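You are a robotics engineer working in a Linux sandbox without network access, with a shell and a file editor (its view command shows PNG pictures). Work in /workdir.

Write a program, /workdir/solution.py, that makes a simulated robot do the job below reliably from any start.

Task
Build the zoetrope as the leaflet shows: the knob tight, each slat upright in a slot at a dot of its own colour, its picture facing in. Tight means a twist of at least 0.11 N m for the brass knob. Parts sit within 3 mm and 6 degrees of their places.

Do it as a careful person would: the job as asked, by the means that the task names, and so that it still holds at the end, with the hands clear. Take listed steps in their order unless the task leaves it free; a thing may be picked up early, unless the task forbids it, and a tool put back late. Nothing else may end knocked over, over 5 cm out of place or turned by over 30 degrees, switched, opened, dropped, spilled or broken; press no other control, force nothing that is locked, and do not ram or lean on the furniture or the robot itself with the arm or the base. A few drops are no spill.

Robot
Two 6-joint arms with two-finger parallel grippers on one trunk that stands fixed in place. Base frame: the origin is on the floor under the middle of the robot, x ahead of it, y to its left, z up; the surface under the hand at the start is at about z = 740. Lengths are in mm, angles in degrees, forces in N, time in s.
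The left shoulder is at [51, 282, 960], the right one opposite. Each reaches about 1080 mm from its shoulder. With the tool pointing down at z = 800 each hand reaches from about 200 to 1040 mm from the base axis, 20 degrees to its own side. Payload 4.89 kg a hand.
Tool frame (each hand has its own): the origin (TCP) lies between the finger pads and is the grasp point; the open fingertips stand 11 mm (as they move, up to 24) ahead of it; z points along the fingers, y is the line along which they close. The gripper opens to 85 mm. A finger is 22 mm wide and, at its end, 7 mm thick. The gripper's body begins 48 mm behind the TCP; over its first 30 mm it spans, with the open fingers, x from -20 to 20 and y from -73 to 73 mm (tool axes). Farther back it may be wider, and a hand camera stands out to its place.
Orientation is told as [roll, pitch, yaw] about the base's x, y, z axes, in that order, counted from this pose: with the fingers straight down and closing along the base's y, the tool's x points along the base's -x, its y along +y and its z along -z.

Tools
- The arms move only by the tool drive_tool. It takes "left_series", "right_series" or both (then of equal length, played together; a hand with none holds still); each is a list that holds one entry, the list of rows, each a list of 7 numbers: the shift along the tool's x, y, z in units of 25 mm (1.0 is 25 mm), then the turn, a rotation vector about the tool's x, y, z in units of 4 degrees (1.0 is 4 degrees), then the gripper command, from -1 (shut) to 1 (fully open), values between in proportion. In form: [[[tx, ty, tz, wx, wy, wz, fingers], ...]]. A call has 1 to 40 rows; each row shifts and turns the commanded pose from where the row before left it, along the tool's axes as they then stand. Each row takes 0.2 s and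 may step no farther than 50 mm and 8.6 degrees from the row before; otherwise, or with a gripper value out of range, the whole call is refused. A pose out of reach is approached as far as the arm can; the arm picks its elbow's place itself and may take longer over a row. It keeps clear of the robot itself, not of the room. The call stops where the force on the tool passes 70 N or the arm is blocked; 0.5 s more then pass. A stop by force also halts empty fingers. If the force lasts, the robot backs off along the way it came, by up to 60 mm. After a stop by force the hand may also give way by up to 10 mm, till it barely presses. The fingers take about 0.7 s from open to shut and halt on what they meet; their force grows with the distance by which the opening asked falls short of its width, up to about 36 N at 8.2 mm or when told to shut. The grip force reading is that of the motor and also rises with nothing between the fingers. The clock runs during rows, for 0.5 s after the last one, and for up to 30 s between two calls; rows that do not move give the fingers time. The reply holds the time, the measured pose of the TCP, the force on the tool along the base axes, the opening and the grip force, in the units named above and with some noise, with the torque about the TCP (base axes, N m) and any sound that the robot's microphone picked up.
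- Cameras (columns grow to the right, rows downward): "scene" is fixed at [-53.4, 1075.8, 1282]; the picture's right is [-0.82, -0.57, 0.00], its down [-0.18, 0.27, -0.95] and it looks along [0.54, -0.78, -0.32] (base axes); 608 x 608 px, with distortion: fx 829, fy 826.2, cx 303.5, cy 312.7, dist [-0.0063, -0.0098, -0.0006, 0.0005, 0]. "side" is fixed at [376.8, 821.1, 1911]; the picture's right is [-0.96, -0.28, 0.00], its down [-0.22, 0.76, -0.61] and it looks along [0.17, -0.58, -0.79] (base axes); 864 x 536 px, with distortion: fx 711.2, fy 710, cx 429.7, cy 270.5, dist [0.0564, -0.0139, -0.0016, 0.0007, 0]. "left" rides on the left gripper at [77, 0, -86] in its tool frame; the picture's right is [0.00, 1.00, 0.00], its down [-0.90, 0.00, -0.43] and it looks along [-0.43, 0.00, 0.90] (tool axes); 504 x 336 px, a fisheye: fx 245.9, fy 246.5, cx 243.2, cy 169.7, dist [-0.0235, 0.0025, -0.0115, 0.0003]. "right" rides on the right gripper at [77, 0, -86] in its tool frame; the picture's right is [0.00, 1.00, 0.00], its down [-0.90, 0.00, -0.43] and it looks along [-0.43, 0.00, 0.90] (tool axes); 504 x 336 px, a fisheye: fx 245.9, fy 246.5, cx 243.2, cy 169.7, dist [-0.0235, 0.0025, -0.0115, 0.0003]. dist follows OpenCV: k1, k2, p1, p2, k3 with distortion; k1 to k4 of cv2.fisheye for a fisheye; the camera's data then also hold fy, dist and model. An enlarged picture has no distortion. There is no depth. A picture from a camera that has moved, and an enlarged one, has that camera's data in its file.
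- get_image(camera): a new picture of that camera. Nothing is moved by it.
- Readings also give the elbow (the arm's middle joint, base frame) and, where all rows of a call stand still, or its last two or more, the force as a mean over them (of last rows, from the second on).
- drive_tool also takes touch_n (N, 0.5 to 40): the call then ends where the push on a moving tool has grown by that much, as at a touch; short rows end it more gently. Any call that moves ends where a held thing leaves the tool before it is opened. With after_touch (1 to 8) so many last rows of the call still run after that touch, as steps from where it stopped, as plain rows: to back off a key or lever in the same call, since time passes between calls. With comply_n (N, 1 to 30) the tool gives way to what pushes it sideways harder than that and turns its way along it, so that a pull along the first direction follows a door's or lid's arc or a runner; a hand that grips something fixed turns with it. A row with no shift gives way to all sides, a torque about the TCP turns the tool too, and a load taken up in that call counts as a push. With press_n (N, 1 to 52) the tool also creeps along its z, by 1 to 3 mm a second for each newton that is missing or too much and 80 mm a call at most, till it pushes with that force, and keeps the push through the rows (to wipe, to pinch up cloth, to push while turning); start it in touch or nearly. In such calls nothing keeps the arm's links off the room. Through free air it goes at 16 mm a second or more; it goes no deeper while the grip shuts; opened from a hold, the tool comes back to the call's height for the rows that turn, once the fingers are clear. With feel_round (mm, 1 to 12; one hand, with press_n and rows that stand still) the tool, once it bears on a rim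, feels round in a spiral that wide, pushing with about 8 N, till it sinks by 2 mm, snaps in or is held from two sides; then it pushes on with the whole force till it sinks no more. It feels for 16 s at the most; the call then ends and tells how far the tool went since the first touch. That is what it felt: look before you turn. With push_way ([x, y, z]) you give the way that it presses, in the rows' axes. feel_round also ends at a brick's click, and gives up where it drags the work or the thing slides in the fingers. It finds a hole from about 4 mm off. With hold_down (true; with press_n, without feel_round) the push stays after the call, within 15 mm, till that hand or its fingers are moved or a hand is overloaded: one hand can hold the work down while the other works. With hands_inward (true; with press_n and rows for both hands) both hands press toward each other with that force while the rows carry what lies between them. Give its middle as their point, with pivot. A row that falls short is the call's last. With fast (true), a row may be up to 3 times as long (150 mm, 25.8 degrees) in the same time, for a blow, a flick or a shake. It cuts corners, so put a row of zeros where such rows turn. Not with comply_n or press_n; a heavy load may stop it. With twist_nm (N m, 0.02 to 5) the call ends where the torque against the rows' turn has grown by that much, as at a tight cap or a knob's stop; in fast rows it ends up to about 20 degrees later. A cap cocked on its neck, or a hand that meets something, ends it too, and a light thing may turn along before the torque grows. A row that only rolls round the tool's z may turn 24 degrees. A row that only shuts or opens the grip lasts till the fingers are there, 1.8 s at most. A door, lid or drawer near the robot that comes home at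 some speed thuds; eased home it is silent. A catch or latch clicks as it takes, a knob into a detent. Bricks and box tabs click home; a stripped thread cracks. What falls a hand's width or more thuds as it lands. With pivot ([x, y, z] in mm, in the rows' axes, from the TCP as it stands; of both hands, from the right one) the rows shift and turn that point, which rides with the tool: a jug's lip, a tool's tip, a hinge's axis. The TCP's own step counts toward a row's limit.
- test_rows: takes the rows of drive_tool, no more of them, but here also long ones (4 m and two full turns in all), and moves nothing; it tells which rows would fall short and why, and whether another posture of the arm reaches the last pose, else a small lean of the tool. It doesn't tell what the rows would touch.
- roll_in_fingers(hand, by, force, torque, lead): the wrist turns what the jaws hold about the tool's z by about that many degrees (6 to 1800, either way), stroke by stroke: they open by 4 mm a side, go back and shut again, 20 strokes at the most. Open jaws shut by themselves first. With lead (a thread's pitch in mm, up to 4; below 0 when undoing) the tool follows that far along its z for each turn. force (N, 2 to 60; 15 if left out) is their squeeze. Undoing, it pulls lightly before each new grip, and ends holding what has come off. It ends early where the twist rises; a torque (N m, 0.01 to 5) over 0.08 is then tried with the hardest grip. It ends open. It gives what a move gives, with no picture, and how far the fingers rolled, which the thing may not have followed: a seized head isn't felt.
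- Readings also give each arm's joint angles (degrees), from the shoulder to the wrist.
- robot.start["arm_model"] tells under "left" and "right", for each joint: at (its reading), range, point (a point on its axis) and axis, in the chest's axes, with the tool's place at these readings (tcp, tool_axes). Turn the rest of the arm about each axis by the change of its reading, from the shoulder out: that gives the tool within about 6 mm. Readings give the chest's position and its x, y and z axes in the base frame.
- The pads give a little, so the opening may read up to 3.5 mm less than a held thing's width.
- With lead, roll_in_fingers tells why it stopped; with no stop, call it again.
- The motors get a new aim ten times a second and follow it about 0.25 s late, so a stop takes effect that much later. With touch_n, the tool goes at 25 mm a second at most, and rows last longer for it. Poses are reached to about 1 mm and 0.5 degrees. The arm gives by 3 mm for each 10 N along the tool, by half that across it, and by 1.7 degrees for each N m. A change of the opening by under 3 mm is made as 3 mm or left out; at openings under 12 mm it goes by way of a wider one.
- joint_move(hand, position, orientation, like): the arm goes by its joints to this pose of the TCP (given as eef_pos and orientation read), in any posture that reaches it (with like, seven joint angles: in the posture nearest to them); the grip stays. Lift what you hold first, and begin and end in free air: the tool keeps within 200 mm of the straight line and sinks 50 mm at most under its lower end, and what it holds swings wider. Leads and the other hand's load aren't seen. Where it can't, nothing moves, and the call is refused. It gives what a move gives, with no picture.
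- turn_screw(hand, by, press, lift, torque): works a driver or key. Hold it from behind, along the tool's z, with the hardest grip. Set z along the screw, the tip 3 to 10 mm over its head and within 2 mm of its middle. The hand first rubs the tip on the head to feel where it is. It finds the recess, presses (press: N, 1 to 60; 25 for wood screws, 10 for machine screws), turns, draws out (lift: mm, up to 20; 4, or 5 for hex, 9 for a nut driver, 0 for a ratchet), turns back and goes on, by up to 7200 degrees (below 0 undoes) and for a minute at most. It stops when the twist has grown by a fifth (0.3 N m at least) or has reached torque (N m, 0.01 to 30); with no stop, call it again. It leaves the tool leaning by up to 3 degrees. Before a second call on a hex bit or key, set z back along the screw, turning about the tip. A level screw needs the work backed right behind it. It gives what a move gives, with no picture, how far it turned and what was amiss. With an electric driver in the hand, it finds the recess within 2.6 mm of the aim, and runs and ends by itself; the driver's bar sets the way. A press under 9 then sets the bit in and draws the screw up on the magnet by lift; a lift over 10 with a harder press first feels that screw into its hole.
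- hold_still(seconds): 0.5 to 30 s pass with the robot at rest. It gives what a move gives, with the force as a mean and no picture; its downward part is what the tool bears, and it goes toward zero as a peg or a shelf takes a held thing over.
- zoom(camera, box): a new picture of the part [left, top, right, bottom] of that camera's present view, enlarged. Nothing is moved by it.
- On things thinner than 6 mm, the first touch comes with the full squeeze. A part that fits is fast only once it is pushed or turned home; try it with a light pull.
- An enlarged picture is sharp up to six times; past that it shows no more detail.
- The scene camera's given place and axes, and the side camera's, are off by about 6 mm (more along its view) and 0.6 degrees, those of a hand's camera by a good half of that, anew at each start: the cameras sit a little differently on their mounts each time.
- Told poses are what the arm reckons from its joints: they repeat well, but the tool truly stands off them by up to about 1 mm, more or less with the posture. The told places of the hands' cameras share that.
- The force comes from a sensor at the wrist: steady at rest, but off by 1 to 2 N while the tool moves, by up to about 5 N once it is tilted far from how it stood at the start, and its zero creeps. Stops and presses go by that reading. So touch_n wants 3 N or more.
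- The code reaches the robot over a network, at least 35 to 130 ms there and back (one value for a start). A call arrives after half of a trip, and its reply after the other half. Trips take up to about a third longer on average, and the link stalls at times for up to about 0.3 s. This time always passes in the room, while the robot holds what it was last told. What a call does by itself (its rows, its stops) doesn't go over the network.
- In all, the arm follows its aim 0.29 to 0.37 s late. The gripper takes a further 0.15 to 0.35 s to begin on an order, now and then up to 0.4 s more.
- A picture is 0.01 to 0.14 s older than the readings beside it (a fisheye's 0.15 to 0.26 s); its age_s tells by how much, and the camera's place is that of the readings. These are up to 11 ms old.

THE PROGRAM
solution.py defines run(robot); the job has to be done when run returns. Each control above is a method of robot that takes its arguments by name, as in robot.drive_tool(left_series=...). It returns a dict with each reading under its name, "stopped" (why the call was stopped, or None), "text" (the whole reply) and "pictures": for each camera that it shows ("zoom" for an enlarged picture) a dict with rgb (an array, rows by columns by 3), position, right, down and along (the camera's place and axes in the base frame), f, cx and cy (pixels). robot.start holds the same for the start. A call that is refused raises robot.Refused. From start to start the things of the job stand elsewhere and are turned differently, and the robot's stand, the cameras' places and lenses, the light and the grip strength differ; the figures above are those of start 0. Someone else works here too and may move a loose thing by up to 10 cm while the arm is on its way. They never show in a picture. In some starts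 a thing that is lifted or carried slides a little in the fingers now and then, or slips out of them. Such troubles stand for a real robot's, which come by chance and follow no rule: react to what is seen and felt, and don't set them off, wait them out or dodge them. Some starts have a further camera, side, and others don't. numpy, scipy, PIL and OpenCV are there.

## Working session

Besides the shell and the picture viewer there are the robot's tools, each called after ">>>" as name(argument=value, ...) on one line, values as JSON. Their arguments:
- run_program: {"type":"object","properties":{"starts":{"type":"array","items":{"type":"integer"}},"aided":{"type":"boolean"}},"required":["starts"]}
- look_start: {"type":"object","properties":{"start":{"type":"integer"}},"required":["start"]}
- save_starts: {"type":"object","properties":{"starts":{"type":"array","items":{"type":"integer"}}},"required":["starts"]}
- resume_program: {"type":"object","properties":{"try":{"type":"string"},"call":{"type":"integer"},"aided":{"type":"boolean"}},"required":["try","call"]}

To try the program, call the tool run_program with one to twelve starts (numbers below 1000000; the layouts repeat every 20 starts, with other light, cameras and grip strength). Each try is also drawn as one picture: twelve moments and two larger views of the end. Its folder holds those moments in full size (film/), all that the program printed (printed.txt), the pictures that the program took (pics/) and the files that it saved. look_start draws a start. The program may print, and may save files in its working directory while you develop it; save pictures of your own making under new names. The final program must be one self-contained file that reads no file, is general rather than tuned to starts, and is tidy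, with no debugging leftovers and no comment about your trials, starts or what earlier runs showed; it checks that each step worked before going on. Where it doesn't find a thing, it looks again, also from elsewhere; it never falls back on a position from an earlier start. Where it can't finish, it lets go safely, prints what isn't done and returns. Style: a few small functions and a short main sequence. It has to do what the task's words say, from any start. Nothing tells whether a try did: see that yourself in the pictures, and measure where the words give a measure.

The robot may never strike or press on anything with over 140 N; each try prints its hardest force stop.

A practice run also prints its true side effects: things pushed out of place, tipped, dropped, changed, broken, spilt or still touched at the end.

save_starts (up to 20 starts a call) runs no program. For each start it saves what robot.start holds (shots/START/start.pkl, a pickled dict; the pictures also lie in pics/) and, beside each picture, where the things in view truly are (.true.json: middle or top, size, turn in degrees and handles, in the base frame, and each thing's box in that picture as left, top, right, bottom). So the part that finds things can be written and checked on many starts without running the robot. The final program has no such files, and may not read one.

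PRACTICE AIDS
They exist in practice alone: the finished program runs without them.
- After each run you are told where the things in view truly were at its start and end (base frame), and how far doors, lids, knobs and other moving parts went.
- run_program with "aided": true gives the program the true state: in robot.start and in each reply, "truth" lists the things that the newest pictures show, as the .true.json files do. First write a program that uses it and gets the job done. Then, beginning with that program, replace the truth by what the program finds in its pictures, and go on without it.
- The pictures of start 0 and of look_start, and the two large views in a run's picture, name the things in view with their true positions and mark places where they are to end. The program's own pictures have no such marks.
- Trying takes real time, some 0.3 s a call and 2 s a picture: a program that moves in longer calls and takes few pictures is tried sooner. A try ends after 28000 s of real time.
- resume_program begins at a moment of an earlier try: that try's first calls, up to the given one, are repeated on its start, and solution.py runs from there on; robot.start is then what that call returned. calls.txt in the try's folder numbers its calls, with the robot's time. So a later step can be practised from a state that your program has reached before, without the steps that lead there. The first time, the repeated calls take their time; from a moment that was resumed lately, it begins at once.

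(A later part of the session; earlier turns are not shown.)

```bash
cd /workdir && cat dev/src/50_handle.py dev/src/60_build.py dev/dbg.py dev/build.py dev/off.py dev/show.py dev/fits.py
```

```text
# ---------------------------------------------------------------- taking and carrying

def opening_for(kind):
    return kind.width + 13


def grasps(part):
    """Ways to take a part: (tool pose, the part's pose in the tool). One that lies on its side is taken aslant."""
    kind, pose = part.kind, part.pose
    if pose.tilt < 45:
        yaws = (90, -90) if kind is SLAT else np.arange(0, 360, 15) - bearing_of(pose.axes[:, 0])
        holds = [Pose((kind.tips + fingertips(kind.width)) * Z, tool(yaw)) for yaw in yaws]
        return [(pose @ hold, hold.inverse()) for hold in holds]
    found, middle = [], kind.middle(pose)
    for end, pitch in itertools.product((0, 180), (45, -45)):
        axes = tool(bearing_of(pose.axes[:, 2]) + end, pitch)
        grasp = Pose(middle - axes[:, 2] * (fingertips(kind.width) - 1.5), axes)
        part_axes = turn(yaw_of(axes) * Z) @ turn(np.sign(pitch) * 90 * Y)
        found.append((grasp, grasp.inverse() @ Pose(middle - part_axes[:, 2] * kind.height / 2, part_axes)))
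    return found


def take(bench, hand, part, suits):
    """Grips the part in the roomiest way that suits what follows, and lifts it."""
    kind, points, opening = part.kind, bench.obstacles(part), opening_for(part.kind)
    options = [(min(gripper_clearance(grasp, opening, points), 12) - abs(hand.wrist(grasp)) / 60, grasp, held)
               for grasp, held in grasps(part) if hand.reaches(hand_over(grasp)) and suits(held)]
    if not options:
        raise Trouble(f"the {hand.side} hand cannot take the {kind.name}")
    room, grasp, held = max(options, key=lambda option: option[0])
    dbg("take", part.colour, kind.name, "room", room, "yaw", yaw_of(grasp.axes))  #dbg
    hand.grip(opening)
    hand.travel(hand_over(grasp))
    if hand.feel(Pose(grasp.place + 25 * Z, grasp.axes), 5) or hand.feel(grasp, 3):
        hand.rise(30, step=8)
        raise Lost(f"something is in the way to the {kind.name}")
    if kind is not SLAT:
        pose, quality, _ = spot(hand.look(kind.middle(part.pose), kind.radius + 12), kind, [part.pose], 4)
        dbg("before closing", pose.place - part.pose.place, quality)  #dbg
        if quality < 0.35 or apart(pose.place, part.pose.place) > 2.5:
            hand.rise(30, step=8)
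            raise Lost(f"the {kind.name} is no longer between the fingers")
    hand.grip(0)
    if abs(hand.gap - kind.width) > 2.0:
        hand.grip(opening)
        hand.rise(30, step=8)
        raise Lost(f"the fingers missed the {kind.name}")
    held = hand.pose.inverse() @ part.pose if part.pose.tilt < 45 else held
    hand.held = Part(kind, Pose(held.place * [1, 0, 1], held.axes), part.colour)
    note_held(hand, "gripped")  #dbg
    bench.parts.remove(part)
    hand.rise(18, step=5)
    hand.move(hand.above(hand.aim, TRAVEL_Z))
    note_held(hand, "lifted")  #dbg


def hand_over(pose):
    """The pose from which the hand goes down slowly: its fingertips are still above the slats."""
    return Pose(at_height(pose.place, max(pose.place[2] + 25, MAT_GUESS + 135)), pose.axes)


def check_hold(hand):
    """Makes sure that the part is still in the hand, and finds how it sits there now."""
    part, kind = hand.held, hand.held.kind
    note_held(hand, "check")  #dbg
    if hand.gap < kind.width - 2.0:
        hand.held = None
        raise Lost(f"the {kind.name} slipped out of the fingers")
    if kind is not SLAT:  #dbg
        expected = hand.pose @ part.pose  #dbg
        picture = hand.look(kind.middle(expected), kind.radius + 12)  #dbg
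        pose, quality, _ = fit([picture], kind, match(picture, kind, expected, 6)[1], [3, 0.5, 3, 0.5, 5, 0], hand.pose)  #dbg
        change = hand.pose.inverse() @ pose  #dbg
        dbg("in hand", kind.name, kind.middle(change) - kind.middle(part.pose), turn_of(change.axes @ part.pose.axes.T), quality)  #dbg


def let_go(hand):
    hand.grip(opening_for(hand.held.kind))
    hand.held, hand.aim = None, hand.pose
# ---------------------------------------------------------------- the steps

def over_spindle(bench, hand, held):
    """A tool pose within reach that has the held part upright just above the spindle, or None."""
    poses = [upright(bench.spindle + 6 * Z, yaw) @ held.inverse() for yaw in range(0, 360, 15)]
    return min(filter(hand.reaches, poses), key=lambda pose: abs(hand.wrist(pose)), default=None)


def bring_to_spindle(bench, kind, depth):
    """Fetches a part and lowers it on to the spindle, by depth at most; the hand still holds it."""
    part = bench.known(kind)
    hand = bench.hand_for(part.pose.place)
    find_spindle(bench, hand)
    confirm(hand, part)
    measure(hand, part)
    take(bench, hand, part, lambda held: over_spindle(bench, hand, held))
    hand.travel(over_spindle(bench, hand, hand.held.pose))
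    check_hold(hand)
    start = hand.aim
    if not hand.feel(Pose(start.place - min(depth + 6, 24) * Z, start.axes), 2, 4, comply_n=2) and depth > 18:
        hand.feel(Pose(at_height(hand.aim.place, start.place[2] - depth - 6), start.axes), 3, 5, comply_n=2)
    sunk = bench.spindle[2] - (hand.pose @ hand.held.pose).place[2]
    dbg("sunk", kind.name, sunk, "of", depth)  #dbg
    if sunk < min(depth, 10) - 8:
        raise Trouble(f"the {kind.name} did not go on to the spindle")
    bench.loose[kind] -= 1
    return hand


def thread(bench, kind, top):
    """Puts a ring on the spindle."""
    depth = min(SPINDLE_TOP - (top - kind.height) + 1, 44 + fingertips(kind.width) + kind.tips)
    hand = bring_to_spindle(bench, kind, depth)
    let_go(hand)
    hand.move(hand.above(hand.aim, bench.spindle[2] + 45), step=10)
    return hand


def seat(bench, hand, kind, top):
    """Pushes a ring home with the fingertips and feels that its top is at the right height."""
    gap = 34 if kind is DISC else 13
    wanted = bench.mat + top + fingertips(gap)
    axes = tool(hand.heading(bench.spindle))
    hand.travel(Pose(bench.spindle + (fingertips(gap) + (22 if kind is DISC else 8)) * Z, axes))
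    hand.grip(gap)
    hand.feel(Pose(at_height(bench.spindle, wanted - 4), axes), 3)
    dbg("touched", kind.name, hand.pose.place[2] - wanted)  #dbg
    for _ in range(3):
        if kind is BEARING or hand.pose.place[2] > wanted + 1.5:
            hand.drive(hand.rest(12), press_n=50 if kind is BEARING else 30)
            dbg("pressed", kind.name, hand.pose.place[2] - wanted, hand.force)  #dbg
        if hand.pose.place[2] < wanted + 1.5:
            break
    off = hand.pose.place[2] - wanted
    hand.back_off(18)
    if abs(off) > 2.0:
        raise Trouble(f"the {kind.name} is not seated: its top is {off:.0f} mm off")


def screw_on_knob(bench):
    hand = bring_to_spindle(bench, KNOB, 8)
    hand.held = None
    return hand


def tighten(bench, hand):
    """Turns the knob down its thread until the twist rises."""
    start, rolled = hand.pose.place, 0.0
    lowest = bench.mat + STACK[-1][1] + KNOB.tips + fingertips(KNOB.width)
    for _ in range(8):
        reply = hand.robot.roll_in_fingers(hand=hand.side, by=600, force=25, torque=0.17, lead=THREAD_PITCH)
        hand.read(reply)
        rolled += reply["fingers rolled"]
        dbg("rolled", rolled, hand.pose.place[2] - lowest, hand.stopped)  #dbg
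        tight = hand.stopped and "twist" in hand.stopped
        hand.aim, hand.fingers = hand.pose, opening_for(KNOB) / 42.5 - 1
        height = max(start[2] - rolled / 360 * THREAD_PITCH, lowest)
        hand.move(Pose(at_height(start, height), tool(hand.heading(start))))
        if tight:
            break
    else:
        raise Trouble("the knob does not get tight")
    hand.grip(0)  #dbg
    for _ in range(8):  #dbg
        hand.move(Pose(hand.aim.place, turn(-2 * Z) @ hand.aim.axes))  #dbg
        dbg("twist", yaw_of(hand.pose.axes), hand.torque)  #dbg
        if abs(hand.torque[2]) > 0.22: break  #dbg
    hand.grip(opening_for(KNOB))  #dbg
    hand.back_off(40)


def look_at_disc(bench, hand, last_slots=None):
    """The disc on the spindle: (picture, slots). The slots keep their order from one look to the next."""
    middle = at_height(bench.spindle, bench.mat + STACK[2][1] - DISC.height / 2)
    picture = hand.view(middle + 25 * Z, 108, OVERHEAD)
    _, guess = max((match(picture, DISC, pose, 6) for pose in postures(DISC, middle)), key=lambda one: one[0])
    disc, quality, _ = fit([picture], DISC, guess, [3, 3, 0.3, 0, 0, 3])
    dbg("disc", hand.side, disc.place, bearing_of(disc.axes[:, 0]), quality)  #dbg
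    if quality < 0.6:
        raise Trouble("the disc's dots are not in sight")
    slots = slots_of(picture, disc)
    if last_slots and apart(slots[0].place, last_slots[0].place) > apart(slots[6].place, last_slots[0].place):
        slots = slots[6:] + slots[:6]
    return picture, slots


def over_slot(slot, held):
    return upright((SLOT_MOUTH - SLOT_FLOOR + 4) * Z) @ slot @ held.inverse()


def turn_disc(bench, hand, by):
    """Takes the disc by its hub and turns it on its bearings."""
    height = bench.mat + STACK[2][1] - 13 + fingertips(DISC.width)
    grasp = Pose(at_height(bench.spindle, height), tool(hand.heading(bench.spindle) - by / 2))
    hand.grip(opening_for(DISC))
    hand.travel(Pose(grasp.place + 70 * Z, grasp.axes))
    if not hand.feel(grasp, 4):
        hand.grip(DISC.width - 3)
        hand.move(Pose(grasp.place, turn(by * Z) @ grasp.axes))
        hand.grip(opening_for(DISC))
    hand.back_off(70)


def insert_slat(bench, index):
    part = bench.known(SLAT, list(SLAT_COLOURS)[index % 6])
    hand = bench.hand_for(part.pose.place)

    def suits(slot, held):
        pose = over_slot(slot, held)
        return hand.reaches(Pose(pose.place + 70 * Z, pose.axes))

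    holds = [held for grasp, held in grasps(part) if hand.reaches(hand_over(grasp))]
    _, bench.slots = look_at_disc(bench, hand, bench.slots)
    if not any(suits(bench.slots[index], held) for held in holds):
        hub = upright(bench.spindle)
        spun = {by: [upright(bench.spindle, by) @ hub.inverse() @ slot for slot in bench.slots] for by in range(-165, 181, 15)}
        by = min((by for by in spun if any(suits(spun[by][index], held) for held in holds)), key=abs)
        by = by + 15 * np.sign(by)
        turn_disc(bench, hand, by)
        _, bench.slots = look_at_disc(bench, hand, spun[int(wrap(by - 1) + 1)])
    slot = bench.slots[index]
    confirm(hand, part)
    measure(hand, part)
    take(bench, hand, part, lambda held: suits(slot, held))
    above = over_slot(slot, hand.held.pose)
    hand.travel(Pose(above.place + 66 * Z, above.axes))
    hand.feel(above, 5)
    check_hold(hand)
    hand.feel(Pose(above.place - 18 * Z, above.axes), 1.5, 4)
    off = (hand.pose @ hand.held.pose).place[2] - slot.place[2]
    dbg("slat", index, "foot off", off, hand.force)  #dbg
    if abs(off) > 2.5:
        raise Trouble(f"the {part.colour} slat did not go into its slot")
    let_go(hand)
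    bench.loose[SLAT] -= 1
    hand.rise(40, step=8)
    note_placed(hand, part, slot)  #dbg


def insist(bench, step, *arguments):
    """Tries a step several times, looking the table over again whenever a part was not where it should be."""
    for tries_left in (3, 2, 1, 0):
        try:
            return step(bench, *arguments)
        except Trouble as trouble:
            dbg("TROUBLE", step.__name__, trouble)  #dbg
            if not tries_left or bench.left.held or bench.right.held:
                raise
            if isinstance(trouble, Lost) and step is not get_bearings:
                bench.survey()


def build(bench):
    insist(bench, get_bearings)
    for kind, top in STACK:
        insist(bench, seat, insist(bench, thread, kind, top), kind, top)
    insist(bench, tighten, insist(bench, screw_on_knob))
    for index in range(12):
        insist(bench, insert_slat, index)


def run(robot):
    bench = Bench(robot)
    try:
        build(bench)
    except Trouble as trouble:
        print("Not done:", trouble)
    finally:  #dbg
        dump(truth=robot.start.get("truth"))  #dbg
    bench.left.park()
    bench.right.park()
import pickle as _pickle, sys as _sys, json as _json
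_LOG=open('debug.txt','w'); _PICS=[]; _TRUTH=[None]; _TIME=[0]
def dbg(*a):
    _LOG.write('%.1f '%_TIME[0]+' '.join(str(np.round(x,2)) if isinstance(x,(np.ndarray,float)) else str(x) for x in a)+'\n'); _LOG.flush()
_CALL=['']
def note_call(h,rows,o): _CALL[0]='%d rows %s'%(len(rows),o or '')
def note_reply(h,r):
    _TIME[0]=r['time']
    if r.get('truth'): _TRUTH[0]=r['truth']
    if not r.get('pictures'):
        dbg('   .',h.side[0],_CALL[0],r[h.side+'_eef_pos'],r[h.side+'_orientation'],'gap',h.gap,'F',r[h.side+'_force'],'T',r[h.side+'_wrist_torque'],(h.stopped or '')[:110], '|'.join(l for l in r['text'].split('\n') if not l.startswith(('left','right','chest','time','stopped')))[:300])
    _CALL[0]=''
def keep(p):
    f=_sys._getframe(2); names=[]
    while f and len(names)<5: names.append(f.f_code.co_name); f=f.f_back
    p.n=len(_PICS)
    _PICS.append(dict(tag='<'.join(names),side=p.hand.side,jpg=cv2.imencode('.png',p.rgb)[1],f=p.focal,middle=p.middle,told=(p.told.place,p.told.axes),tool=(p.tool.place,p.tool.axes),gap=p.gap,err=np.array(p.hand.camera_error),truth=_TRUTH[0],time=_TIME[0]))
    dbg('   pic',p.n,_PICS[-1]['tag']); return p
def dump(**k): _pickle.dump(dict(pics=_PICS,**k),open('log.pkl','wb'))
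def note_truth(r):
    if r.get('truth'): _TRUTH[0]=r['truth']
def note_fit(pictures,kind,pose,edges):
    for p,e in zip(pictures,edges): _PICS[p.n].setdefault('fits',[]).append((kind.name,pose.place,pose.axes,e.quality(pose)))
_AIDED=[None]
def _truth(hand,name,near):
    if not hand.robot.start.get('truth'): return None
    T=[t for t in hand.robot.get_image(camera=hand.side)['truth'] if name in t['name']]
    t=min(T,key=lambda t:np.linalg.norm(np.array(t['centre'])-near),default=None)
    return t
def note_held(hand,tag):
    p=hand.held; m=p.kind.middle(hand.pose@p.pose); t=_truth(hand,(p.colour+' '+p.kind.name).strip(),m)
    if t: dbg('HELD',tag,t['name'],'off',hand.pose.inverse()(t['centre'])-p.kind.middle(p.pose),'tilt',t['tilt'],'gap',hand.gap)
def note_placed(hand,part,slot):
    t=_truth(hand,part.colour+' slat',SLAT.middle(slot))
    if t: dbg('PLACED',t['name'],'off',slot.inverse()(t['centre'])-[0,0,39],'tilt',t['tilt'])
import sys,glob
final='--final' in sys.argv
extra=[a for a in sys.argv[1:] if not a.startswith('--')]
src=''
for f in sorted(glob.glob('/workdir/dev/src/*.py')): src+=open(f).read().rstrip('\n')+'\n\n\n'
src=src.rstrip('\n')+'\n'
if final: src=''.join(l for l in src.splitlines(True) if not l.rstrip().endswith('#dbg'))
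else:
    open('/workdir/dev/lib.py','w').write(src+'\ndef dbg(*a): pass\ndef note_fit(*a): pass\n')
    src+='\n'+open('/workdir/dev/dbg.py').read()
    for f in extra: src+='\n'+open(f).read()
open('/workdir/solution.py','w').write(src)
import sys,pickle; sys.path.insert(0,'/workdir/dev')
import numpy as np,cv2
import lib; from lib import *
np.set_printoptions(precision=2,suppress=True,linewidth=160)
class FakeHand:
    def __init__(s,side,err): s.side=side; s.camera_error=err
def pic(d,err=None):
    p=Picture.__new__(Picture); p.rgb=cv2.imdecode(d['jpg'],1); p.focal=d['f']; p.middle=d['middle']; p.told=Pose(*d['told']); p.tool=Pose(*d['tool']); p.gap=d['gap']; p.fields={}
    e=d['err'] if err is None else err[d['side']]
    p.hand=FakeHand(d['side'],e); p.correct(e); p.truth=d['truth']; p.tag=d['tag']; p.time=d['time']; return p
def load(run,err=None):
    L=pickle.load(open(f'/workdir/runs/{run}/log.pkl','rb')); P=[pic(d,err) for d in L['pics']]
    for i,p in enumerate(P): p.n=i
    return P,L
def draw(p,*sets,k=1):
    a=cv2.resize(p.rgb[:,:,::-1].copy(),None,fx=k,fy=k,interpolation=cv2.INTER_CUBIC)
    for s,c in zip(sets,[(0,255,0),(255,0,255),(255,255,0),(0,0,255),(255,255,255),(0,255,255)]*9):
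        for u in (p.pixels(np.atleast_2d(s))+.5)*k-.5: cv2.circle(a,tuple(int(v) for v in np.round(u*8)),6,c,-1,cv2.LINE_AA,3)
    cv2.putText(a,str(getattr(p,'n','')),(3,14),0,0.5,(0,255,255),1); return a
def mont(ims,cols,h=400,out='/tmp/m.png'):
    r=[]
    for a in ims:
        k=h/max(a.shape[:2]); a=cv2.resize(a,None,fx=k,fy=k,interpolation=cv2.INTER_AREA if k<1 else cv2.INTER_CUBIC)
        if a.ndim==2: a=cv2.cvtColor(a,cv2.COLOR_GRAY2BGR)
        r.append(np.pad(a,((0,h-a.shape[0]),(0,h-a.shape[1]),(0,0))))
    while len(r)%cols: r.append(np.zeros_like(r[0]))
    cv2.imwrite(out,np.vstack([np.hstack(r[i:i+cols]) for i in range(0,len(r),cols)]))
def circ(c,r,n=36): return np.array(c)+r*spokes(np.arange(n)*360/n)

def outl(p,kind,pose,n=60): return np.concatenate([pose(outline(p,pose,pts,max(n//len(kind.patches),10))[0]) for pts,_ in kind.patches])
import pickle,sys,cv2,numpy as np
# usage: show.py run cols size idx...
L=pickle.load(open(f'/workdir/runs/{sys.argv[1]}/log.pkl','rb')); cols,h=int(sys.argv[2]),int(sys.argv[3]); ims=[]
idx=[]
for a in sys.argv[4:]:
    idx+=list(range(int(a.split('-')[0]),int(a.split('-')[-1])+1))
for i in idx:
    a=cv2.imdecode(L['pics'][i]['jpg'],1)[:,:,::-1].copy(); k=h/max(a.shape[:2]); a=cv2.resize(a,None,fx=k,fy=k,interpolation=cv2.INTER_AREA if k<1 else cv2.INTER_CUBIC)
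    a=np.pad(a,((0,h-a.shape[0]),(0,h-a.shape[1]),(0,0))); cv2.putText(a,str(i),(3,14),0,0.5,(0,255,255),1); ims.append(a)
while len(ims)%cols: ims.append(np.zeros_like(ims[0]))
cv2.imwrite('/tmp/m.png',np.vstack([np.hstack(ims[i:i+cols]) for i in range(0,len(ims),cols)]))
import sys; sys.path.insert(0,'/workdir/dev'); from off import *
# usage: fits.py run cols size idx...   draws the best logged fit on each picture
P,L=load(sys.argv[1]); K={k.name:k for k in vars(lib).values() if isinstance(k,Kind)}; ims=[]; idx=[]
for a in sys.argv[4:]: idx+=list(range(int(a.split('-')[0]),int(a.split('-')[-1])+1))
for i in idx:
    F=L['pics'][i].get('fits',[]); p=P[i]
    if F:
        f=max(F,key=lambda f:f[3]); a=draw(p,outl(p,K[f[0]],Pose(f[1],f[2]))); cv2.putText(a,'%s %.2f'%(f[0],f[3]),(60,20),0,.7,(0,255,255),2)
    else: a=draw(p)
    ims.append(a)
mont(ims,int(sys.argv[2]),int(sys.argv[3]))
```

```bash
cd /workdir && for s in 29 38 21; do echo "== $s"; tail -n 22 runs/017_start$s/debug.txt | cut -c1-260; done
```

```text
== 29
1188.8    . l 12 rows  [665.0, 316.4, 950.0] [0.1, -0.2, -29.8] gap 16.0 F [-0.1, 0.7, 0.6] T [-0.11, -0.05, 0.01]  
1188.8    pic 111 look<view<measure<insert_slat<insist
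1188.8 measure blue slat [704.28 293.72 749.26] tilt 0.2 yaw -179.87 [1. 1.] [0. 0. 0. 0. 0. 0.]
1188.8 take blue slat room 10.51 yaw 90.13
1189.9    . l 1 rows  [665.0, 316.4, 950.1] [0.1, -0.2, -29.8] gap 16.0 F [-0.2, 0.7, 0.5] T [-0.1, -0.07, 0.01]  
1190.8    . l 1 rows  [665.0, 316.4, 950.1] [0.1, -0.2, -29.8] gap 16.0 F [-0.1, 0.7, 0.4] T [-0.11, -0.06, 0.02]  
1195.8    . l 21 rows  [704.9, 294.3, 884.2] [-0.3, -0.1, 90.1] gap 16.0 F [0.2, 0.2, 0.8] T [-0.04, 0.02, 0.02]  
1197.9    . l 7 rows {'touch_n': 5.0} [705.3, 294.8, 853.2] [-0.3, -0.1, 90.1] gap 16.0 F [0.4, 0.5, 0.3] T [-0.09, 0.02, 0.01]  
1200.5    . l 9 rows {'touch_n': 5.0} [705.2, 294.8, 827.7] [-0.3, -0.1, 90.1] gap 16.0 F [0.4, 0.2, 0.7] T [-0.06, 0.05, 0.01]  
1202.0    . l 1 rows  [705.0, 294.8, 827.6] [-0.2, -0.1, 90.1] gap 2.8 F [-0.4, -0.1, 0.7] T [-0.01, 0.16, -0.02]  
1202.9    . l 1 rows  [705.0, 294.8, 827.6] [-0.2, -0.1, 90.1] gap 2.8 F [-0.5, 0.1, 0.7] T [-0.02, 0.16, -0.02]  
1202.9 HELD gripped blue slat off [0.66 0.15 0.26] tilt 0 gap 2.8
1205.0    . l 6 rows  [704.9, 295.0, 845.6] [-0.3, -0.1, 90.1] gap 2.8 F [0.3, 0.2, 0.2] T [-0.05, 0.02, 0.0]  
1206.7    . l 5 rows  [704.2, 294.3, 975.1] [-0.3, -0.1, 90.1] gap 2.8 F [0.0, -0.5, 0.1] T [0.07, -0.02, 0.01]  
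1206.7 HELD lifted blue slat off [ 0.17 -0.58  0.77] tilt 0 gap 2.8
1214.9    . l 37 rows  [592.0, 19.6, 960.3] [0.0, 0.2, 178.0] gap 2.8 F [0.1, -0.1, 0.8] T [0.0, 0.0, 0.03]  
1218.4    . l 14 rows {'touch_n': 5.0} [592.3, 19.8, 894.8] [0.0, 0.2, 178.0] gap 2.8 F [0.4, 0.2, 0.3] T [-0.04, 0.03, 0.02]  
1218.4 HELD check blue slat off [ 0.35 -0.25  0.47] tilt 0 gap 2.8
1220.4    . l 12 rows {'touch_n': 4} [592.4, 18.9, 889.2] [0.0, 0.2, 178.0] gap 2.8 F [-0.1, -0.6, 0.5] T [-0.05, 0.02, -0.01] stopped in row 7 (left hand): the force on the tool changed by as much as was asked; the commanded pose now li 
1220.4 slat 10 foot off 8.92 [-0.1 -0.6  0.5]
1220.4 TROUBLE insert_slat the blue slat did not go into its slot
1226.6    . l 27 rows  [401.3, 526.0, 1082.6] [0.3, 0.1, -0.3] gap 2.8 F [0.2, 0.2, -0.2] T [-0.03, 0.0, 0.01]  
== 38
1183.9    . r 12 rows  [536.6, -337.5, 949.9] [0.1, -0.1, -30.0] gap 16.0 F [-0.8, -0.3, 0.9] T [0.02, -0.11, -0.01]  
1183.9    pic 107 look<view<measure<insert_slat<insist
1183.9 measure green slat [ 574.96 -360.06  749.93] tilt 0.07 yaw 179.95 [1. 1.] [0. 0. 0. 0. 0. 0.]
1183.9 take green slat room 10.64 yaw -90.05
1185.2    . r 1 rows  [536.6, -337.6, 950.0] [0.1, -0.1, -30.0] gap 16.0 F [-0.7, -0.2, 0.8] T [0.0, -0.1, -0.01]  
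1186.2    . r 1 rows  [536.6, -337.5, 950.0] [0.1, -0.1, -30.0] gap 16.0 F [-0.7, -0.3, 1.1] T [0.03, -0.1, 0.0]  
1189.8    . r 14 rows  [576.0, -359.6, 884.9] [0.2, 0.1, -89.9] gap 16.0 F [-0.9, -0.2, 1.2] T [0.01, -0.13, 0.0]  
1192.0    . r 7 rows {'touch_n': 5.0} [576.3, -359.7, 854.6] [0.2, 0.1, -89.9] gap 16.0 F [-0.7, -0.3, 1.4] T [0.02, -0.1, -0.01]  
1194.6    . r 9 rows {'touch_n': 5.0} [576.2, -359.4, 829.3] [0.2, 0.1, -89.9] gap 16.0 F [-0.8, -0.4, 0.9] T [0.03, -0.11, 0.0]  
1196.0    . r 1 rows  [575.8, -359.4, 829.2] [-0.1, 0.1, -89.9] gap 2.7 F [-2.3, -0.4, 1.2] T [0.04, 0.06, -0.03]  
1197.0    . r 1 rows  [575.8, -359.4, 829.2] [-0.1, 0.1, -89.9] gap 2.7 F [-2.3, -0.3, 1.0] T [0.03, 0.09, -0.03]  
1197.0 HELD gripped green slat off [0.05 0.39 0.93] tilt 1 gap 2.7
1199.0    . r 6 rows  [575.8, -359.6, 847.1] [0.2, 0.1, -89.9] gap 2.7 F [-0.8, -0.3, 0.7] T [0.03, -0.1, -0.03]  
1200.8    . r 5 rows  [575.7, -359.7, 976.5] [0.2, 0.1, -89.9] gap 2.7 F [-0.6, -0.4, 0.5] T [0.04, -0.1, -0.03]  
1200.8 HELD lifted green slat off [0.35 0.27 1.23] tilt 0 gap 2.7
1207.1    . r 26 rows  [612.6, -12.0, 964.1] [-0.5, -0.2, 91.1] gap 2.7 F [-0.6, -0.4, 1.2] T [0.04, -0.08, 0.0]  
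1210.7    . r 14 rows {'touch_n': 5.0} [613.2, -12.0, 898.1] [-0.5, -0.2, 91.1] gap 2.7 F [-0.7, -0.3, 1.0] T [0.03, -0.11, 0.0]  
1210.7 HELD check green slat off [-0.12 -0.34  0.84] tilt 1 gap 2.7
1213.2    . r 12 rows {'touch_n': 4} [612.6, -12.3, 889.8] [-0.3, -0.3, 91.1] gap 2.7 F [-0.5, -0.6, 0.8] T [0.07, -0.08, -0.02] stopped in row 9 (right hand): the force on the tool changed by as much as was asked; the commanded pose now l 
1213.2 slat 9 foot off 8.03 [-0.5 -0.6  0.8]
1213.2 TROUBLE insert_slat the green slat did not go into its slot
1217.6    . r 18 rows  [402.0, -524.1, 1084.1] [-0.5, 0.2, 0.1] gap 2.7 F [-0.5, -0.2, 0.8] T [0.02, -0.05, -0.02]  
== 21
742.4    . l 12 rows  [674.8, 366.3, 949.3] [-0.1, -0.1, -29.8] gap 16.0 F [0.5, 0.0, 0.1] T [0.02, 0.09, -0.02]  
742.4    pic 75 look<view<measure<insert_slat<insist
742.4 measure orange slat [715.39 343.79 750.69] tilt 0.31 yaw -179.84 [1. 1.] [0. 0. 0. 0. 0. 0.]
742.4 take orange slat room 10.58 yaw 90.16
743.5    . l 1 rows  [674.8, 366.2, 949.5] [-0.1, -0.1, -29.7] gap 16.0 F [0.4, -0.1, 0.0] T [0.04, 0.08, -0.02]  
744.4    . l 1 rows  [674.8, 366.2, 949.5] [-0.1, -0.1, -29.7] gap 16.0 F [0.2, -0.1, 0.0] T [0.03, 0.05, -0.02]  
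749.3    . l 21 rows  [714.5, 343.9, 883.7] [-0.3, -0.2, 90.0] gap 16.0 F [1.3, 0.3, 0.1] T [-0.03, 0.2, 0.01]  
751.4    . l 7 rows {'touch_n': 5.0} [714.2, 343.9, 854.0] [-0.3, -0.2, 90.0] gap 16.0 F [0.3, 0.3, -0.2] T [0.02, 0.04, -0.04]  
753.9    . l 9 rows {'touch_n': 5.0} [714.6, 343.7, 828.8] [-0.3, -0.2, 90.0] gap 16.0 F [1.1, 0.5, 0.4] T [-0.03, 0.18, 0.01]  
755.2    . l 1 rows  [714.7, 343.7, 828.9] [-0.3, -0.2, 90.0] gap 2.8 F [1.7, 0.4, 0.5] T [0.0, 0.15, -0.01]  
756.1    . l 1 rows  [714.7, 343.7, 828.9] [-0.3, -0.2, 90.0] gap 2.8 F [1.7, 0.2, 0.5] T [0.02, 0.12, 0.0]  
756.1 HELD gripped orange slat off [0.69 0.94 1.68] tilt 0 gap 2.8
758.1    . l 6 rows  [714.5, 343.4, 846.7] [-0.3, -0.2, 90.0] gap 2.8 F [-0.1, 0.2, -1.0] T [-0.01, 0.0, -0.01]  
759.8    . l 5 rows  [714.6, 343.7, 975.5] [-0.3, -0.2, 90.0] gap 2.8 F [0.6, -0.1, -0.6] T [0.05, 0.08, -0.03]  
759.8 HELD lifted orange slat off [0.7  0.86 5.28] tilt 0 gap 2.8
763.2    . l 13 rows  [764.0, -31.6, 962.1] [-0.1, -0.3, 74.4] gap 2.8 F [0.5, -0.2, 0.1] T [0.04, 0.08, -0.04]  
766.7    . l 14 rows {'touch_n': 5.0} [764.5, -31.1, 896.1] [-0.1, -0.3, 74.4] gap 2.8 F [0.8, -0.8, 0.2] T [0.12, 0.12, -0.01]  
766.7 HELD check orange slat off [0.12 0.61 4.89] tilt 0 gap 2.8
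769.8    . l 12 rows {'touch_n': 4} [764.8, -31.1, 884.1] [-0.1, -0.3, 74.4] gap 2.8 F [1.4, 0.4, 0.7] T [-0.1, 0.12, -0.02] stopped in row 12 (left hand): the force on the tool changed by as much as was asked; the commanded pose now l 
769.8 slat 1 foot off 2.89 [1.4 0.4 0.7]
769.8 TROUBLE insert_slat the orange slat did not go into its slot
774.7    . l 21 rows  [400.2, 526.4, 1078.0] [0.0, -0.1, 0.0] gap 2.8 F [1.3, 0.3, -0.2] T [-0.02, 0.18, 0.0]  
```

```bash
cd /workdir && for s in 25 29 38 21; do echo "== $s"; grep -E 'HELD|PLACED|foot off|TROUBLE' runs/017_start$s/debug.txt | grep -v 'gripped\|lifted' | cut -c1-160; done; tail -n 14 runs/017_start36/debug.txt | cut -c1-260
```

```text
== 25
216.3 HELD check brass collar off [ 0.32 -1.1   1.31] tilt 1 gap 19.6
282.0 HELD check ball bearing off [ 0.07 -0.66  0.89] tilt 0 gap 30.0
344.8 HELD check black drum disc off [0.41 0.48 1.53] tilt 0 gap 44.0
413.1 HELD check ball bearing off [ 0.56 -0.99  2.1 ] tilt 0 gap 28.8
472.2 HELD check thick nylon washer off [ 1.07 -0.83  0.64] tilt 0 gap 24.0
772.5 HELD check red slat off [0.25 0.01 0.87] tilt 0 gap 2.8
775.9 slat 0 foot off -0.78 [0.3 0.3 3.7]
780.5 PLACED red slat off [-0.07  0.46 -0.95] tilt 1
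825.2 HELD check orange slat off [-0.15 -0.44  1.06] tilt 1 gap 2.8
828.8 slat 1 foot off -0.99 [-1.2 -0.4  1.3]
833.5 PLACED orange slat off [-1.2  -0.51 -2.15] tilt 4
870.1 HELD check yellow slat off [-0.42 -1.48  1.96] tilt 0 gap 2.8
873.7 slat 2 foot off -0.9 [-0.3 -0.1  0.7]
878.1 PLACED yellow slat off [-1.53 -0.63 -2.26] tilt 4
948.0 HELD check green slat off [-0.61  0.25  1.18] tilt 0 gap 2.8
951.3 slat 3 foot off -1.16 [0.9 1.2 2.8]
956.0 PLACED green slat off [-1.81 -0.49 -2.03] tilt 4
1028.8 HELD check blue slat off [ 0.4  -1.05  0.59] tilt 0 gap 2.8
1032.4 slat 4 foot off -1.69 [-0.3 -0.2  1.8]
1037.1 PLACED blue slat off [-2.63  0.77 -2.17] tilt 2
1084.5 HELD check purple slat off [-124.93 -172.25   69.31] tilt 0 gap 2.8
1087.9 slat 5 foot off -1.31 [ 0.1 -0.1  2.6]
1092.6 PLACED purple slat off [173.37 124.3  -53.94] tilt 0
1138.3 HELD check red slat off [0.07 0.64 2.66] tilt 0 gap 2.8
1142.1 slat 6 foot off -1.08 [-1.5 -0.2  0.6]
1146.8 PLACED red slat off [-3.63 -1.02 -2.14] tilt 4
1194.8 HELD check orange slat off [-0.46 -0.52  1.03] tilt 0 gap 2.8
1198.2 slat 7 foot off -1.34 [0.2 0.6 2.6]
1202.7 PLACED orange slat off [-0.11 -0.01 -1.97] tilt 1
1247.3 HELD check yellow slat off [ 0.71 -0.49  2.35] tilt 0 gap 2.8
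1250.9 slat 8 foot off -0.44 [-0.4  0.1  1.4]
1255.8 PLACED yellow slat off [ 0.62 -1.33 -2.19] tilt 1
1292.3 HELD check green slat off [0.28 0.11 3.02] tilt 0 gap 2.8
1295.8 slat 9 foot off -1.03 [-0.4  0.2  1.2]
1300.5 PLACED green slat off [-1.39 -0.56 -2.15] tilt 4
1336.8 HELD check blue slat off [-0.11 -0.8   2.14] tilt 0 gap 2.8
1340.2 slat 10 foot off -1.43 [-0.2 -0.9  3.2]
1344.8 PLACED blue slat off [ 1.6  -0.61 -2.08] tilt 1
1408.2 HELD check purple slat off [ 0.56 -0.97  1.  ] tilt 0 gap 2.8
1411.5 slat 11 foot off -2.03 [-0.7 -0.6  2.3]
1416.2 PLACED purple slat off [-1.11 -0.28 -2.24] tilt 4
== 29
206.8 HELD check brass collar off [-0.13 -0.13 -0.74] tilt 0 gap 19.6
268.0 HELD check ball bearing off [-0.26 -0.43 -0.18] tilt 0 gap 28.8
328.1 HELD check black drum disc off [ 0.48 -0.08  1.  ] tilt 0 gap 43.7
392.7 HELD check ball bearing off [-0.37 -0.67 -0.06] tilt 0 gap 28.8
448.2 HELD check thick nylon washer off [-0.54 -0.57 -0.03] tilt 0 gap 24.1
732.3 HELD check red slat off [-0.57 -0.02  1.06] tilt 0 gap 2.8
735.7 slat 0 foot off -0.05 [ 0.7 -0.1  0.6]
740.1 PLACED red slat off [ 0.54  0.81 -0.  ] tilt 2
777.4 HELD check orange slat off [ 0.12 -0.88  0.33] tilt 0 gap 2.8
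780.7 slat 1 foot off 0.05 [0.7 0.4 0.6]
785.1 PLACED orange slat off [-1.8  -0.3   0.11] tilt 3
821.8 HELD check yellow slat off [ 0.18 -0.04 -0.13] tilt 0 gap 2.8
825.0 slat 2 foot off -0.92 [-0.1  0.   3.9]
829.9 PLACED yellow slat off [-0.64 -0.45  0.02] tilt 0
866.8 HELD check green slat off [-0.79  0.2   0.84] tilt 0 gap 2.8
870.3 slat 3 foot off 0.03 [ 0.2 -0.1  1.7]
874.8 PLACED green slat off [-1.79  0.09  0.09] tilt 2
912.4 HELD check blue slat off [-0.03  0.36  0.36] tilt 0 gap 2.8
915.6 slat 4 foot off -1.09 [ 0.1 -0.2  4.6]
920.4 PLACED blue slat off [-0.59  0.15  0.04] tilt 0
961.2 HELD check purple slat off [ 0.12 -0.37 -0.44] tilt 0 gap 2.8
964.5 slat 5 foot off -1.34 [ 0.1 -0.1  0.8]
969.0 PLACED purple slat off [-0.23  0.58 -0.9 ] tilt 0
1014.4 HELD check red slat off [-0.73 -0.6   1.25] tilt 0 gap 2.8
1017.6 slat 6 foot off -0.04 [ 0.2 -0.6  1.2]
1022.0 PLACED red slat off [ 0.29 -0.55  0.  ] tilt 0
1061.7 HELD check orange slat off [-0.49  0.54  0.91] tilt 0 gap 2.8
1065.0 slat 7 foot off -0.29 [ 0.4 -0.1  1.2]
1069.4 PLACED orange slat off [-0.16 -1.59  0.01] tilt 0
1112.2 HELD check yellow slat off [-0.38 -0.03  0.9 ] tilt 0 gap 2.8
1115.6 slat 8 foot off -0.46 [-0.2  0.2  1.2]
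1120.0 PLACED yellow slat off [-0.05  1.16  0.04] tilt 0
1162.8 HELD check green slat off [-0.73  0.37  0.43] tilt 0 gap 2.8
1166.0 slat 9 foot off -1.07 [ 0.  -0.7  3.6]
1170.5 PLACED green slat off [-1.87  0.61 -0.1 ] tilt 3
1218.4 HELD check blue slat off [ 0.35 -0.25  0.47] tilt 0 gap 2.8
1220.4 slat 10 foot off 8.92 [-0.1 -0.6  0.5]
1220.4 TROUBLE insert_slat the blue slat did not go into its slot
== 38
209.9 HELD check brass collar off [ 0.94 -0.03 -0.37] tilt 0 gap 19.5
267.0 HELD check ball bearing off [ 0.42  0.16 -4.37] tilt 0 gap 28.9
331.6 HELD check black drum disc off [-0.58  0.23  0.98] tilt 0 gap 43.3
399.2 HELD check ball bearing off [ 0.55 -0.01  0.36] tilt 1 gap 30.0
456.6 HELD check thick nylon washer off [ 1.04  0.02 -0.5 ] tilt 0 gap 24.2
763.3 HELD check red slat off [-0.46  0.11  1.04] tilt 1 gap 2.7
766.8 slat 0 foot off -0.36 [0.2 0.5 1.6]
771.4 PLACED red slat off [-2.45  0.42 -1.6 ] tilt 4
812.4 HELD check orange slat off [0.33 0.17 1.84] tilt 0 gap 2.7
815.9 slat 1 foot off -1.04 [-0.5 -0.2  4. ]
820.6 PLACED orange slat off [-2.37 -0.7  -1.58] tilt 2
864.2 HELD check yellow slat off [ 1.23 -0.37  1.08] tilt 0 gap 2.7
867.5 slat 2 foot off -1.4 [1.  0.8 3.1]
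872.5 PLACED yellow slat off [-0.04 -0.2  -0.88] tilt 0
908.5 HELD check green slat off [ 0.48 -0.71  1.09] tilt 0 gap 2.7
911.7 slat 3 foot off -1.52 [ 0.  -0.8  3.2]
916.3 PLACED green slat off [-0.47 -0.3  -0.8 ] tilt 1
955.7 HELD check blue slat off [-0.18  0.49  0.98] tilt 0 gap 2.7
959.0 slat 4 foot off -1.45 [-0.4  0.   3.4]
963.4 PLACED blue slat off [ 0.28 -1.36 -0.83] tilt 0
1008.0 HELD check purple slat off [-99.15 200.75  68.97] tilt 0 gap 2.7
1011.3 slat 5 foot off -1.51 [-1.1  0.6  2.5]
1015.9 PLACED purple slat off [200.46 -98.86 -53.43] tilt 0
1058.3 HELD check red slat off [-0.16 -0.22  4.87] tilt 0 gap 2.7
1061.7 slat 6 foot off 1.2 [0.1 0.  0.6]
1066.3 PLACED red slat off [ 0.48  0.05 -0.77] tilt 0
1109.2 HELD check orange slat off [-0.09 -0.75  1.51] tilt 1 gap 2.7
1112.5 slat 7 foot off -2.04 [-0.1 -0.5  2.8]
1117.1 PLACED orange slat off [-1.13  0.75 -0.76] tilt 3
1156.8 HELD check yellow slat off [-0.65  0.42  5.04] tilt 0 gap 2.7
1160.2 slat 8 foot off 0.97 [ 0.5 -1.2  0.6]
1164.5 PLACED yellow slat off [ 0.38 -0.25 -0.78] tilt 0
1210.7 HELD check green slat off [-0.12 -0.34  0.84] tilt 1 gap 2.7
1213.2 slat 9 foot off 8.03 [-0.5 -0.6  0.8]
1213.2 TROUBLE insert_slat the green slat did not go into its slot
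== 21
201.2 HELD check brass collar off [-0.28  0.25 -0.72] tilt 0 gap 19.2
261.9 HELD check ball bearing off [ 0.2  -0.13  0.8 ] tilt 0 gap 28.8
322.4 HELD check black drum disc off [ 0.62 -0.35  0.67] tilt 0 gap 44.0
386.4 HELD check ball bearing off [0.52 0.2  0.36] tilt 0 gap 28.8
441.3 HELD check thick nylon washer off [0.3  0.29 1.01] tilt 0 gap 24.0
721.9 HELD check red slat off [-0.19  0.1   1.36] tilt 0 gap 2.8
725.2 slat 0 foot off -0.16 [0.1 0.2 0.1]
729.5 PLACED red slat off [-0.78  0.31 -1.92] tilt 1
766.7 HELD check orange slat off [0.12 0.61 4.89] tilt 0 gap 2.8
769.8 slat 1 foot off 2.89 [1.4 0.4 0.7]
769.8 TROUBLE insert_slat the orange slat did not go into its slot
202.7    . l 1 rows  [523.9, 156.4, 767.6] [0.0, 45.0, -4.3] gap 20.1 F [-0.2, -1.3, 1.2] T [0.13, -0.08, -0.09]  
203.6    . l 1 rows  [523.9, 156.4, 767.6] [0.0, 45.0, -4.3] gap 20.1 F [0.0, -1.3, 1.1] T [0.14, -0.05, -0.09]  
203.6 HELD gripped brass collar off [-0.44  0.33  1.95] tilt 90 gap 20.1
205.7    . l 6 rows  [524.0, 156.4, 785.6] [0.0, 45.0, -4.2] gap 20.1 F [-0.2, -0.9, -0.1] T [0.09, -0.01, -0.06]  
208.0    . l 7 rows  [523.9, 156.4, 976.1] [0.0, 45.0, -4.2] gap 20.1 F [-0.6, -1.2, -0.4] T [0.1, 0.0, -0.09]  
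208.0 HELD lifted brass collar off [-0.8   0.36  2.3 ] tilt 90 gap 20.1
212.9    . l 20 rows  [727.0, -101.4, 885.9] [-0.2, -44.9, -29.7] gap 19.5 F [-1.7, 1.0, -0.1] T [-0.09, -0.19, -0.05]  
212.9 HELD check brass collar off [-0.93  0.54  2.29] tilt 178 gap 19.5
212.9    pic 37 look<check_hold<bring_to_spindle<thread<insist
212.9 in hand collar [-2.95  0.23  6.48] [ 0.41 -3.12  0.  ] 0.88
215.0    . l 12 rows {'touch_n': 4, 'comply_n': 2} [726.3, -101.2, 879.4] [-0.2, -44.9, -29.7] gap 19.5 F [-2.2, 0.6, -0.3] T [-0.1, -0.18, -0.03] stopped in row 6 (left hand): the force on the tool changed by as much as was asked; the commanded pose now li 
215.0 sunk collar -0.93 of 74.0
215.0 TROUBLE thread the collar did not go on to the spindle
220.1    . l 22 rows  [400.4, 525.2, 1078.5] [0.0, -0.1, 0.0] gap 19.2 F [-0.1, -0.5, -0.1] T [0.06, -0.04, 0.0]  
```

```bash
cd /workdir && grep -E 'HELD|in hand|sunk|touched|pressed|measure' runs/017_start38/debug.txt | grep -v '   pic' | head -42 | cut -c1-170; for s in 25 29 21 36 32; do echo == $s; grep -E 'measure ' runs/017_start$s/debug.txt | grep -v '   pic' | head -4 | cut -c1-200;  grep -E 'touched|pressed' runs/017_start$s/debug.txt | cut -c1-100; done
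```

```text
119.7 measure  bearing [575.69 199.99 756.37] tilt 0.0 yaw -1.61 [1. 1. 1. 1. 1. 1. 1. 1. 1.] [-2.46  1.8   7.06  0.19  0.06 -0.18]
167.7 measure  disc [ 727.91 -332.11  756.6 ] tilt 4.07 yaw 8.65 [1.   1.   1.   1.   1.   1.   1.   1.   0.96] [-1.81 -0.95 -1.28  0.41 -0.39  0.01]
187.3 measure  collar [763.87 189.03 749.03] tilt 0.0 yaw -2.51 [0.99 0.97] [0. 0. 0. 0. 0. 0.]
202.8 HELD gripped brass collar off [0.87 0.01 0.03] tilt 0 gap 19.5
206.9 HELD lifted brass collar off [ 0.57  0.01 -0.37] tilt 0 gap 19.5
209.9 HELD check brass collar off [ 0.94 -0.03 -0.37] tilt 0 gap 19.5
209.9 in hand collar [-0.08 -0.12 -1.11] [ 0.1   0.72 -0.  ] 0.84
213.2 sunk collar 13.74 of 74.0
227.7 touched collar 0.03
243.3 measure  bearing [575.61 199.87 756.23] tilt 0.0 yaw 0.55 [1. 1.] [0. 0. 0. 0. 0. 0.]
259.5 HELD gripped ball bearing off [ 0.37 -0.36  0.73] tilt 0 gap 28.9
263.7 HELD lifted ball bearing off [ 0.42 -0.17 -0.87] tilt 0 gap 28.9
267.0 HELD check ball bearing off [ 0.42  0.16 -4.37] tilt 0 gap 28.9
267.0 in hand bearing [-0.68 -0.12 -4.35] [ 0.12  0.23 -0.  ] 1.0
271.6 sunk bearing 17.74 of 61.0
283.0 touched bearing 45.83
286.1 pressed bearing 0.03 [-10.    4.9  45.3]
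308.1 measure  disc [ 727.96 -332.31  756.82] tilt 4.08 yaw 8.66 [1. 1.] [0. 0. 0. 0. 0. 0.]
324.0 HELD gripped black drum disc off [-0.02  0.03  1.73] tilt 4 gap 43.3
328.1 HELD lifted black drum disc off [-0.05  0.23  1.74] tilt 4 gap 43.3
331.6 HELD check black drum disc off [-0.58  0.23  0.98] tilt 0 gap 43.3
331.6 in hand disc [-0.51 -0.52  0.06] [ 0.07 -0.01  0.  ] 0.86
338.7 sunk disc 54.98 of 57.0
352.9 touched disc -0.6
375.3 measure  bearing [575.61 261.78 756.35] tilt 0.0 yaw 0.64 [1. 1.] [0. 0. 0. 0. 0. 0.]
391.5 HELD gripped ball bearing off [ 0.61 -0.38 -0.15] tilt 0 gap 30.0
395.6 HELD lifted ball bearing off [0.61 0.28 0.65] tilt 0 gap 30.0
399.2 HELD check ball bearing off [ 0.55 -0.01  0.36] tilt 1 gap 30.0
399.2 in hand bearing [-0.47 -0.34  0.01] [-0.3   0.17  0.  ] 1.0
402.4 sunk bearing 12.31 of 31.0
413.7 touched bearing 14.73
416.8 pressed bearing -0.27 [-10.7   4.1  50.1]
432.8 measure  washer [575.76 321.96 755.91] tilt 0.0 yaw 2.78 [1.   0.98] [0. 0. 0. 0. 0. 0.]
448.6 HELD gripped thick nylon washer off [ 0.76 -0.22 -0.6 ] tilt 0 gap 24.2
452.7 HELD lifted thick nylon washer off [ 0.16 -0.22  0.61] tilt 0 gap 24.2
456.6 HELD check thick nylon washer off [ 1.04  0.02 -0.5 ] tilt 0 gap 24.2
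456.6 in hand washer [-2.42 -0.29  2.02] [ 0.2  -3.71  0.  ] 0.72
461.4 sunk washer 20.26 of 22.0
473.6 touched washer -0.07
488.8 measure  knob [654.72 218.09 749.37] tilt 0.0 yaw -0.69 [0.94 0.99] [0. 0. 0. 0. 0. 0.]
512.8 in hand knob [-0.98 -0.21  0.18] [ 0.01 -0.55  0.  ] 0.9
514.7 sunk knob 0.6 of 8
== 25
121.8 measure  bearing [675.56 262.67 756.79] tilt 0.0 yaw -1.24 [1. 1. 1. 1. 1. 1. 1. 1. 1.] [-0.78  4.08 -3.25 -0.38 -0.12 -0.01]
172.9 measure  disc [ 792.36 -190.9   756.85] tilt 4.16 yaw -0.14 [1.   1.   1.   1.   1.   1.   1.   1.   0.99] [-1.35 -0.02 -2.19  0.07 -0.21  0.13]
193.5 measure  collar [656.5   74.76 750.2 ] tilt 0.0 yaw -2.76 [0.98 0.98] [0. 0. 0. 0. 0. 0.]
257.5 measure  bearing [675.45 262.63 757.19] tilt 0.0 yaw 0.4 [1. 1.] [0. 0. 0. 0. 0. 0.]
240.8 touched collar 0.11
296.9 touched bearing 46.61
300.1 pressed bearing 0.01 [-7.2  2.  36.8]
366.8 touched disc -0.42
428.0 touched bearing 15.41
431.2 pressed bearing -0.29 [-9.5  3.4 49.5]
488.8 touched washer 0.21
== 29
117.3 measure  bearing [474.4  212.44 755.81] tilt 0.0 yaw -8.13 [1. 1. 1. 1. 1. 1. 1. 1. 1.] [-3.27 -3.87 -4.04 -0.21 -0.27 -0.3 ]
164.3 measure  disc [ 663.97 -276.42  757.4 ] tilt 0.03 yaw 5.63 [1.   1.   1.   1.   1.   1.   1.   1.   0.96] [-2.42 -3.87  0.98 -0.12 -0.08 -0.3 ]
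184.0 measure  collar [663.55 279.72 748.36] tilt 0.0 yaw 2.24 [0.99 0.98] [0. 0. 0. 0. 0. 0.]
245.7 measure  bearing [474.32 212.46 756.12] tilt 0.0 yaw -3.86 [1. 1.] [0. 0. 0. 0. 0. 0.]
230.2 touched collar 0.29
282.1 touched bearing 46.59
285.3 pressed bearing -0.11 [-8.1  5.  41.1]
348.5 touched disc -0.24
406.8 touched bearing 16.69
409.9 pressed bearing -0.31 [-7.9  5.2 49.7]
462.8 touched washer -0.31
== 21
116.6 measure  bearing [575.52 262.33 756.48] tilt 0.0 yaw -3.53 [1. 1. 1. 1. 1. 1. 1. 1. 1.] [ 2.33  0.2  -6.13  0.06 -0.12  0.07]
164.8 measure  disc [ 714.2  -343.56  755.5 ] tilt 3.71 yaw 27.52 [1.   1.   1.   1.   1.   1.   1.   1.   0.95] [-2.67  1.06 -6.26 -0.15 -0.24  0.38]
178.9 measure  collar [818.   -98.45 748.97] tilt 0.0 yaw -1.75 [0.98 0.98] [0. 0. 0. 0. 0. 0.]
240.4 measure  bearing [575.17 262.34 757.1 ] tilt 0.0 yaw 0.24 [1. 1.] [0. 0. 0. 0. 0. 0.]
218.4 touched collar -0.18
275.2 touched bearing 46.82
278.3 pressed bearing 0.22 [-8.8  4.2 43.3]
342.8 touched disc -0.31
400.0 touched bearing 16.22
403.1 pressed bearing 0.12 [-8.8  4.3 49. ]
455.4 touched washer 0.22
== 36
119.2 measure  bearing [625.   100.18 756.53] tilt 0.0 yaw -0.44 [1. 1. 1. 1. 1. 1. 1. 1. 1.] [-1.09 -0.78  0.43  0.    0.06 -0.36]
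166.0 measure  disc [ 777.1  -409.5   758.25] tilt 5.05 yaw 7.02 [1.   1.   1.   1.   1.   1.   1.   1.   0.97] [-0.35  0.01  2.84  0.46 -0.05  0.2 ]
186.6 measure  collar [498.26 157.66 750.54] tilt 90.0 yaw -4.24 [0.79 0.81] [0. 0. 0. 0. 0. 0.]
== 32
120.6 measure  bearing [674.87 312.49 755.55] tilt 0.0 yaw 5.15 [1. 1. 1. 1. 1. 1. 1. 1. 1.] [-3.23 -1.27 -7.55  0.37 -0.18  0.19]
288.9 measure  bearing [674.82 250.61 755.74] tilt 0.0 yaw -0.66 [1. 1. 1. 1. 1. 1. 1. 1. 1.] [-2.97 -0.21 -8.43  0.5  -0.21  0.12]
457.3 measure  bearing [674.83 250.73 756.09] tilt 0.0 yaw -1.27 [1. 1. 1. 1. 1. 1. 1. 1. 1.] [-3.    0.21 -8.7   0.57 -0.18  0.1 ]
625.2 measure  bearing [674.89 250.66 755.49] tilt 0.0 yaw -0.96 [1. 1. 1. 1. 1. 1. 1. 1. 1.] [-3.37  0.03 -8.1   0.58 -0.1   0.08]
```

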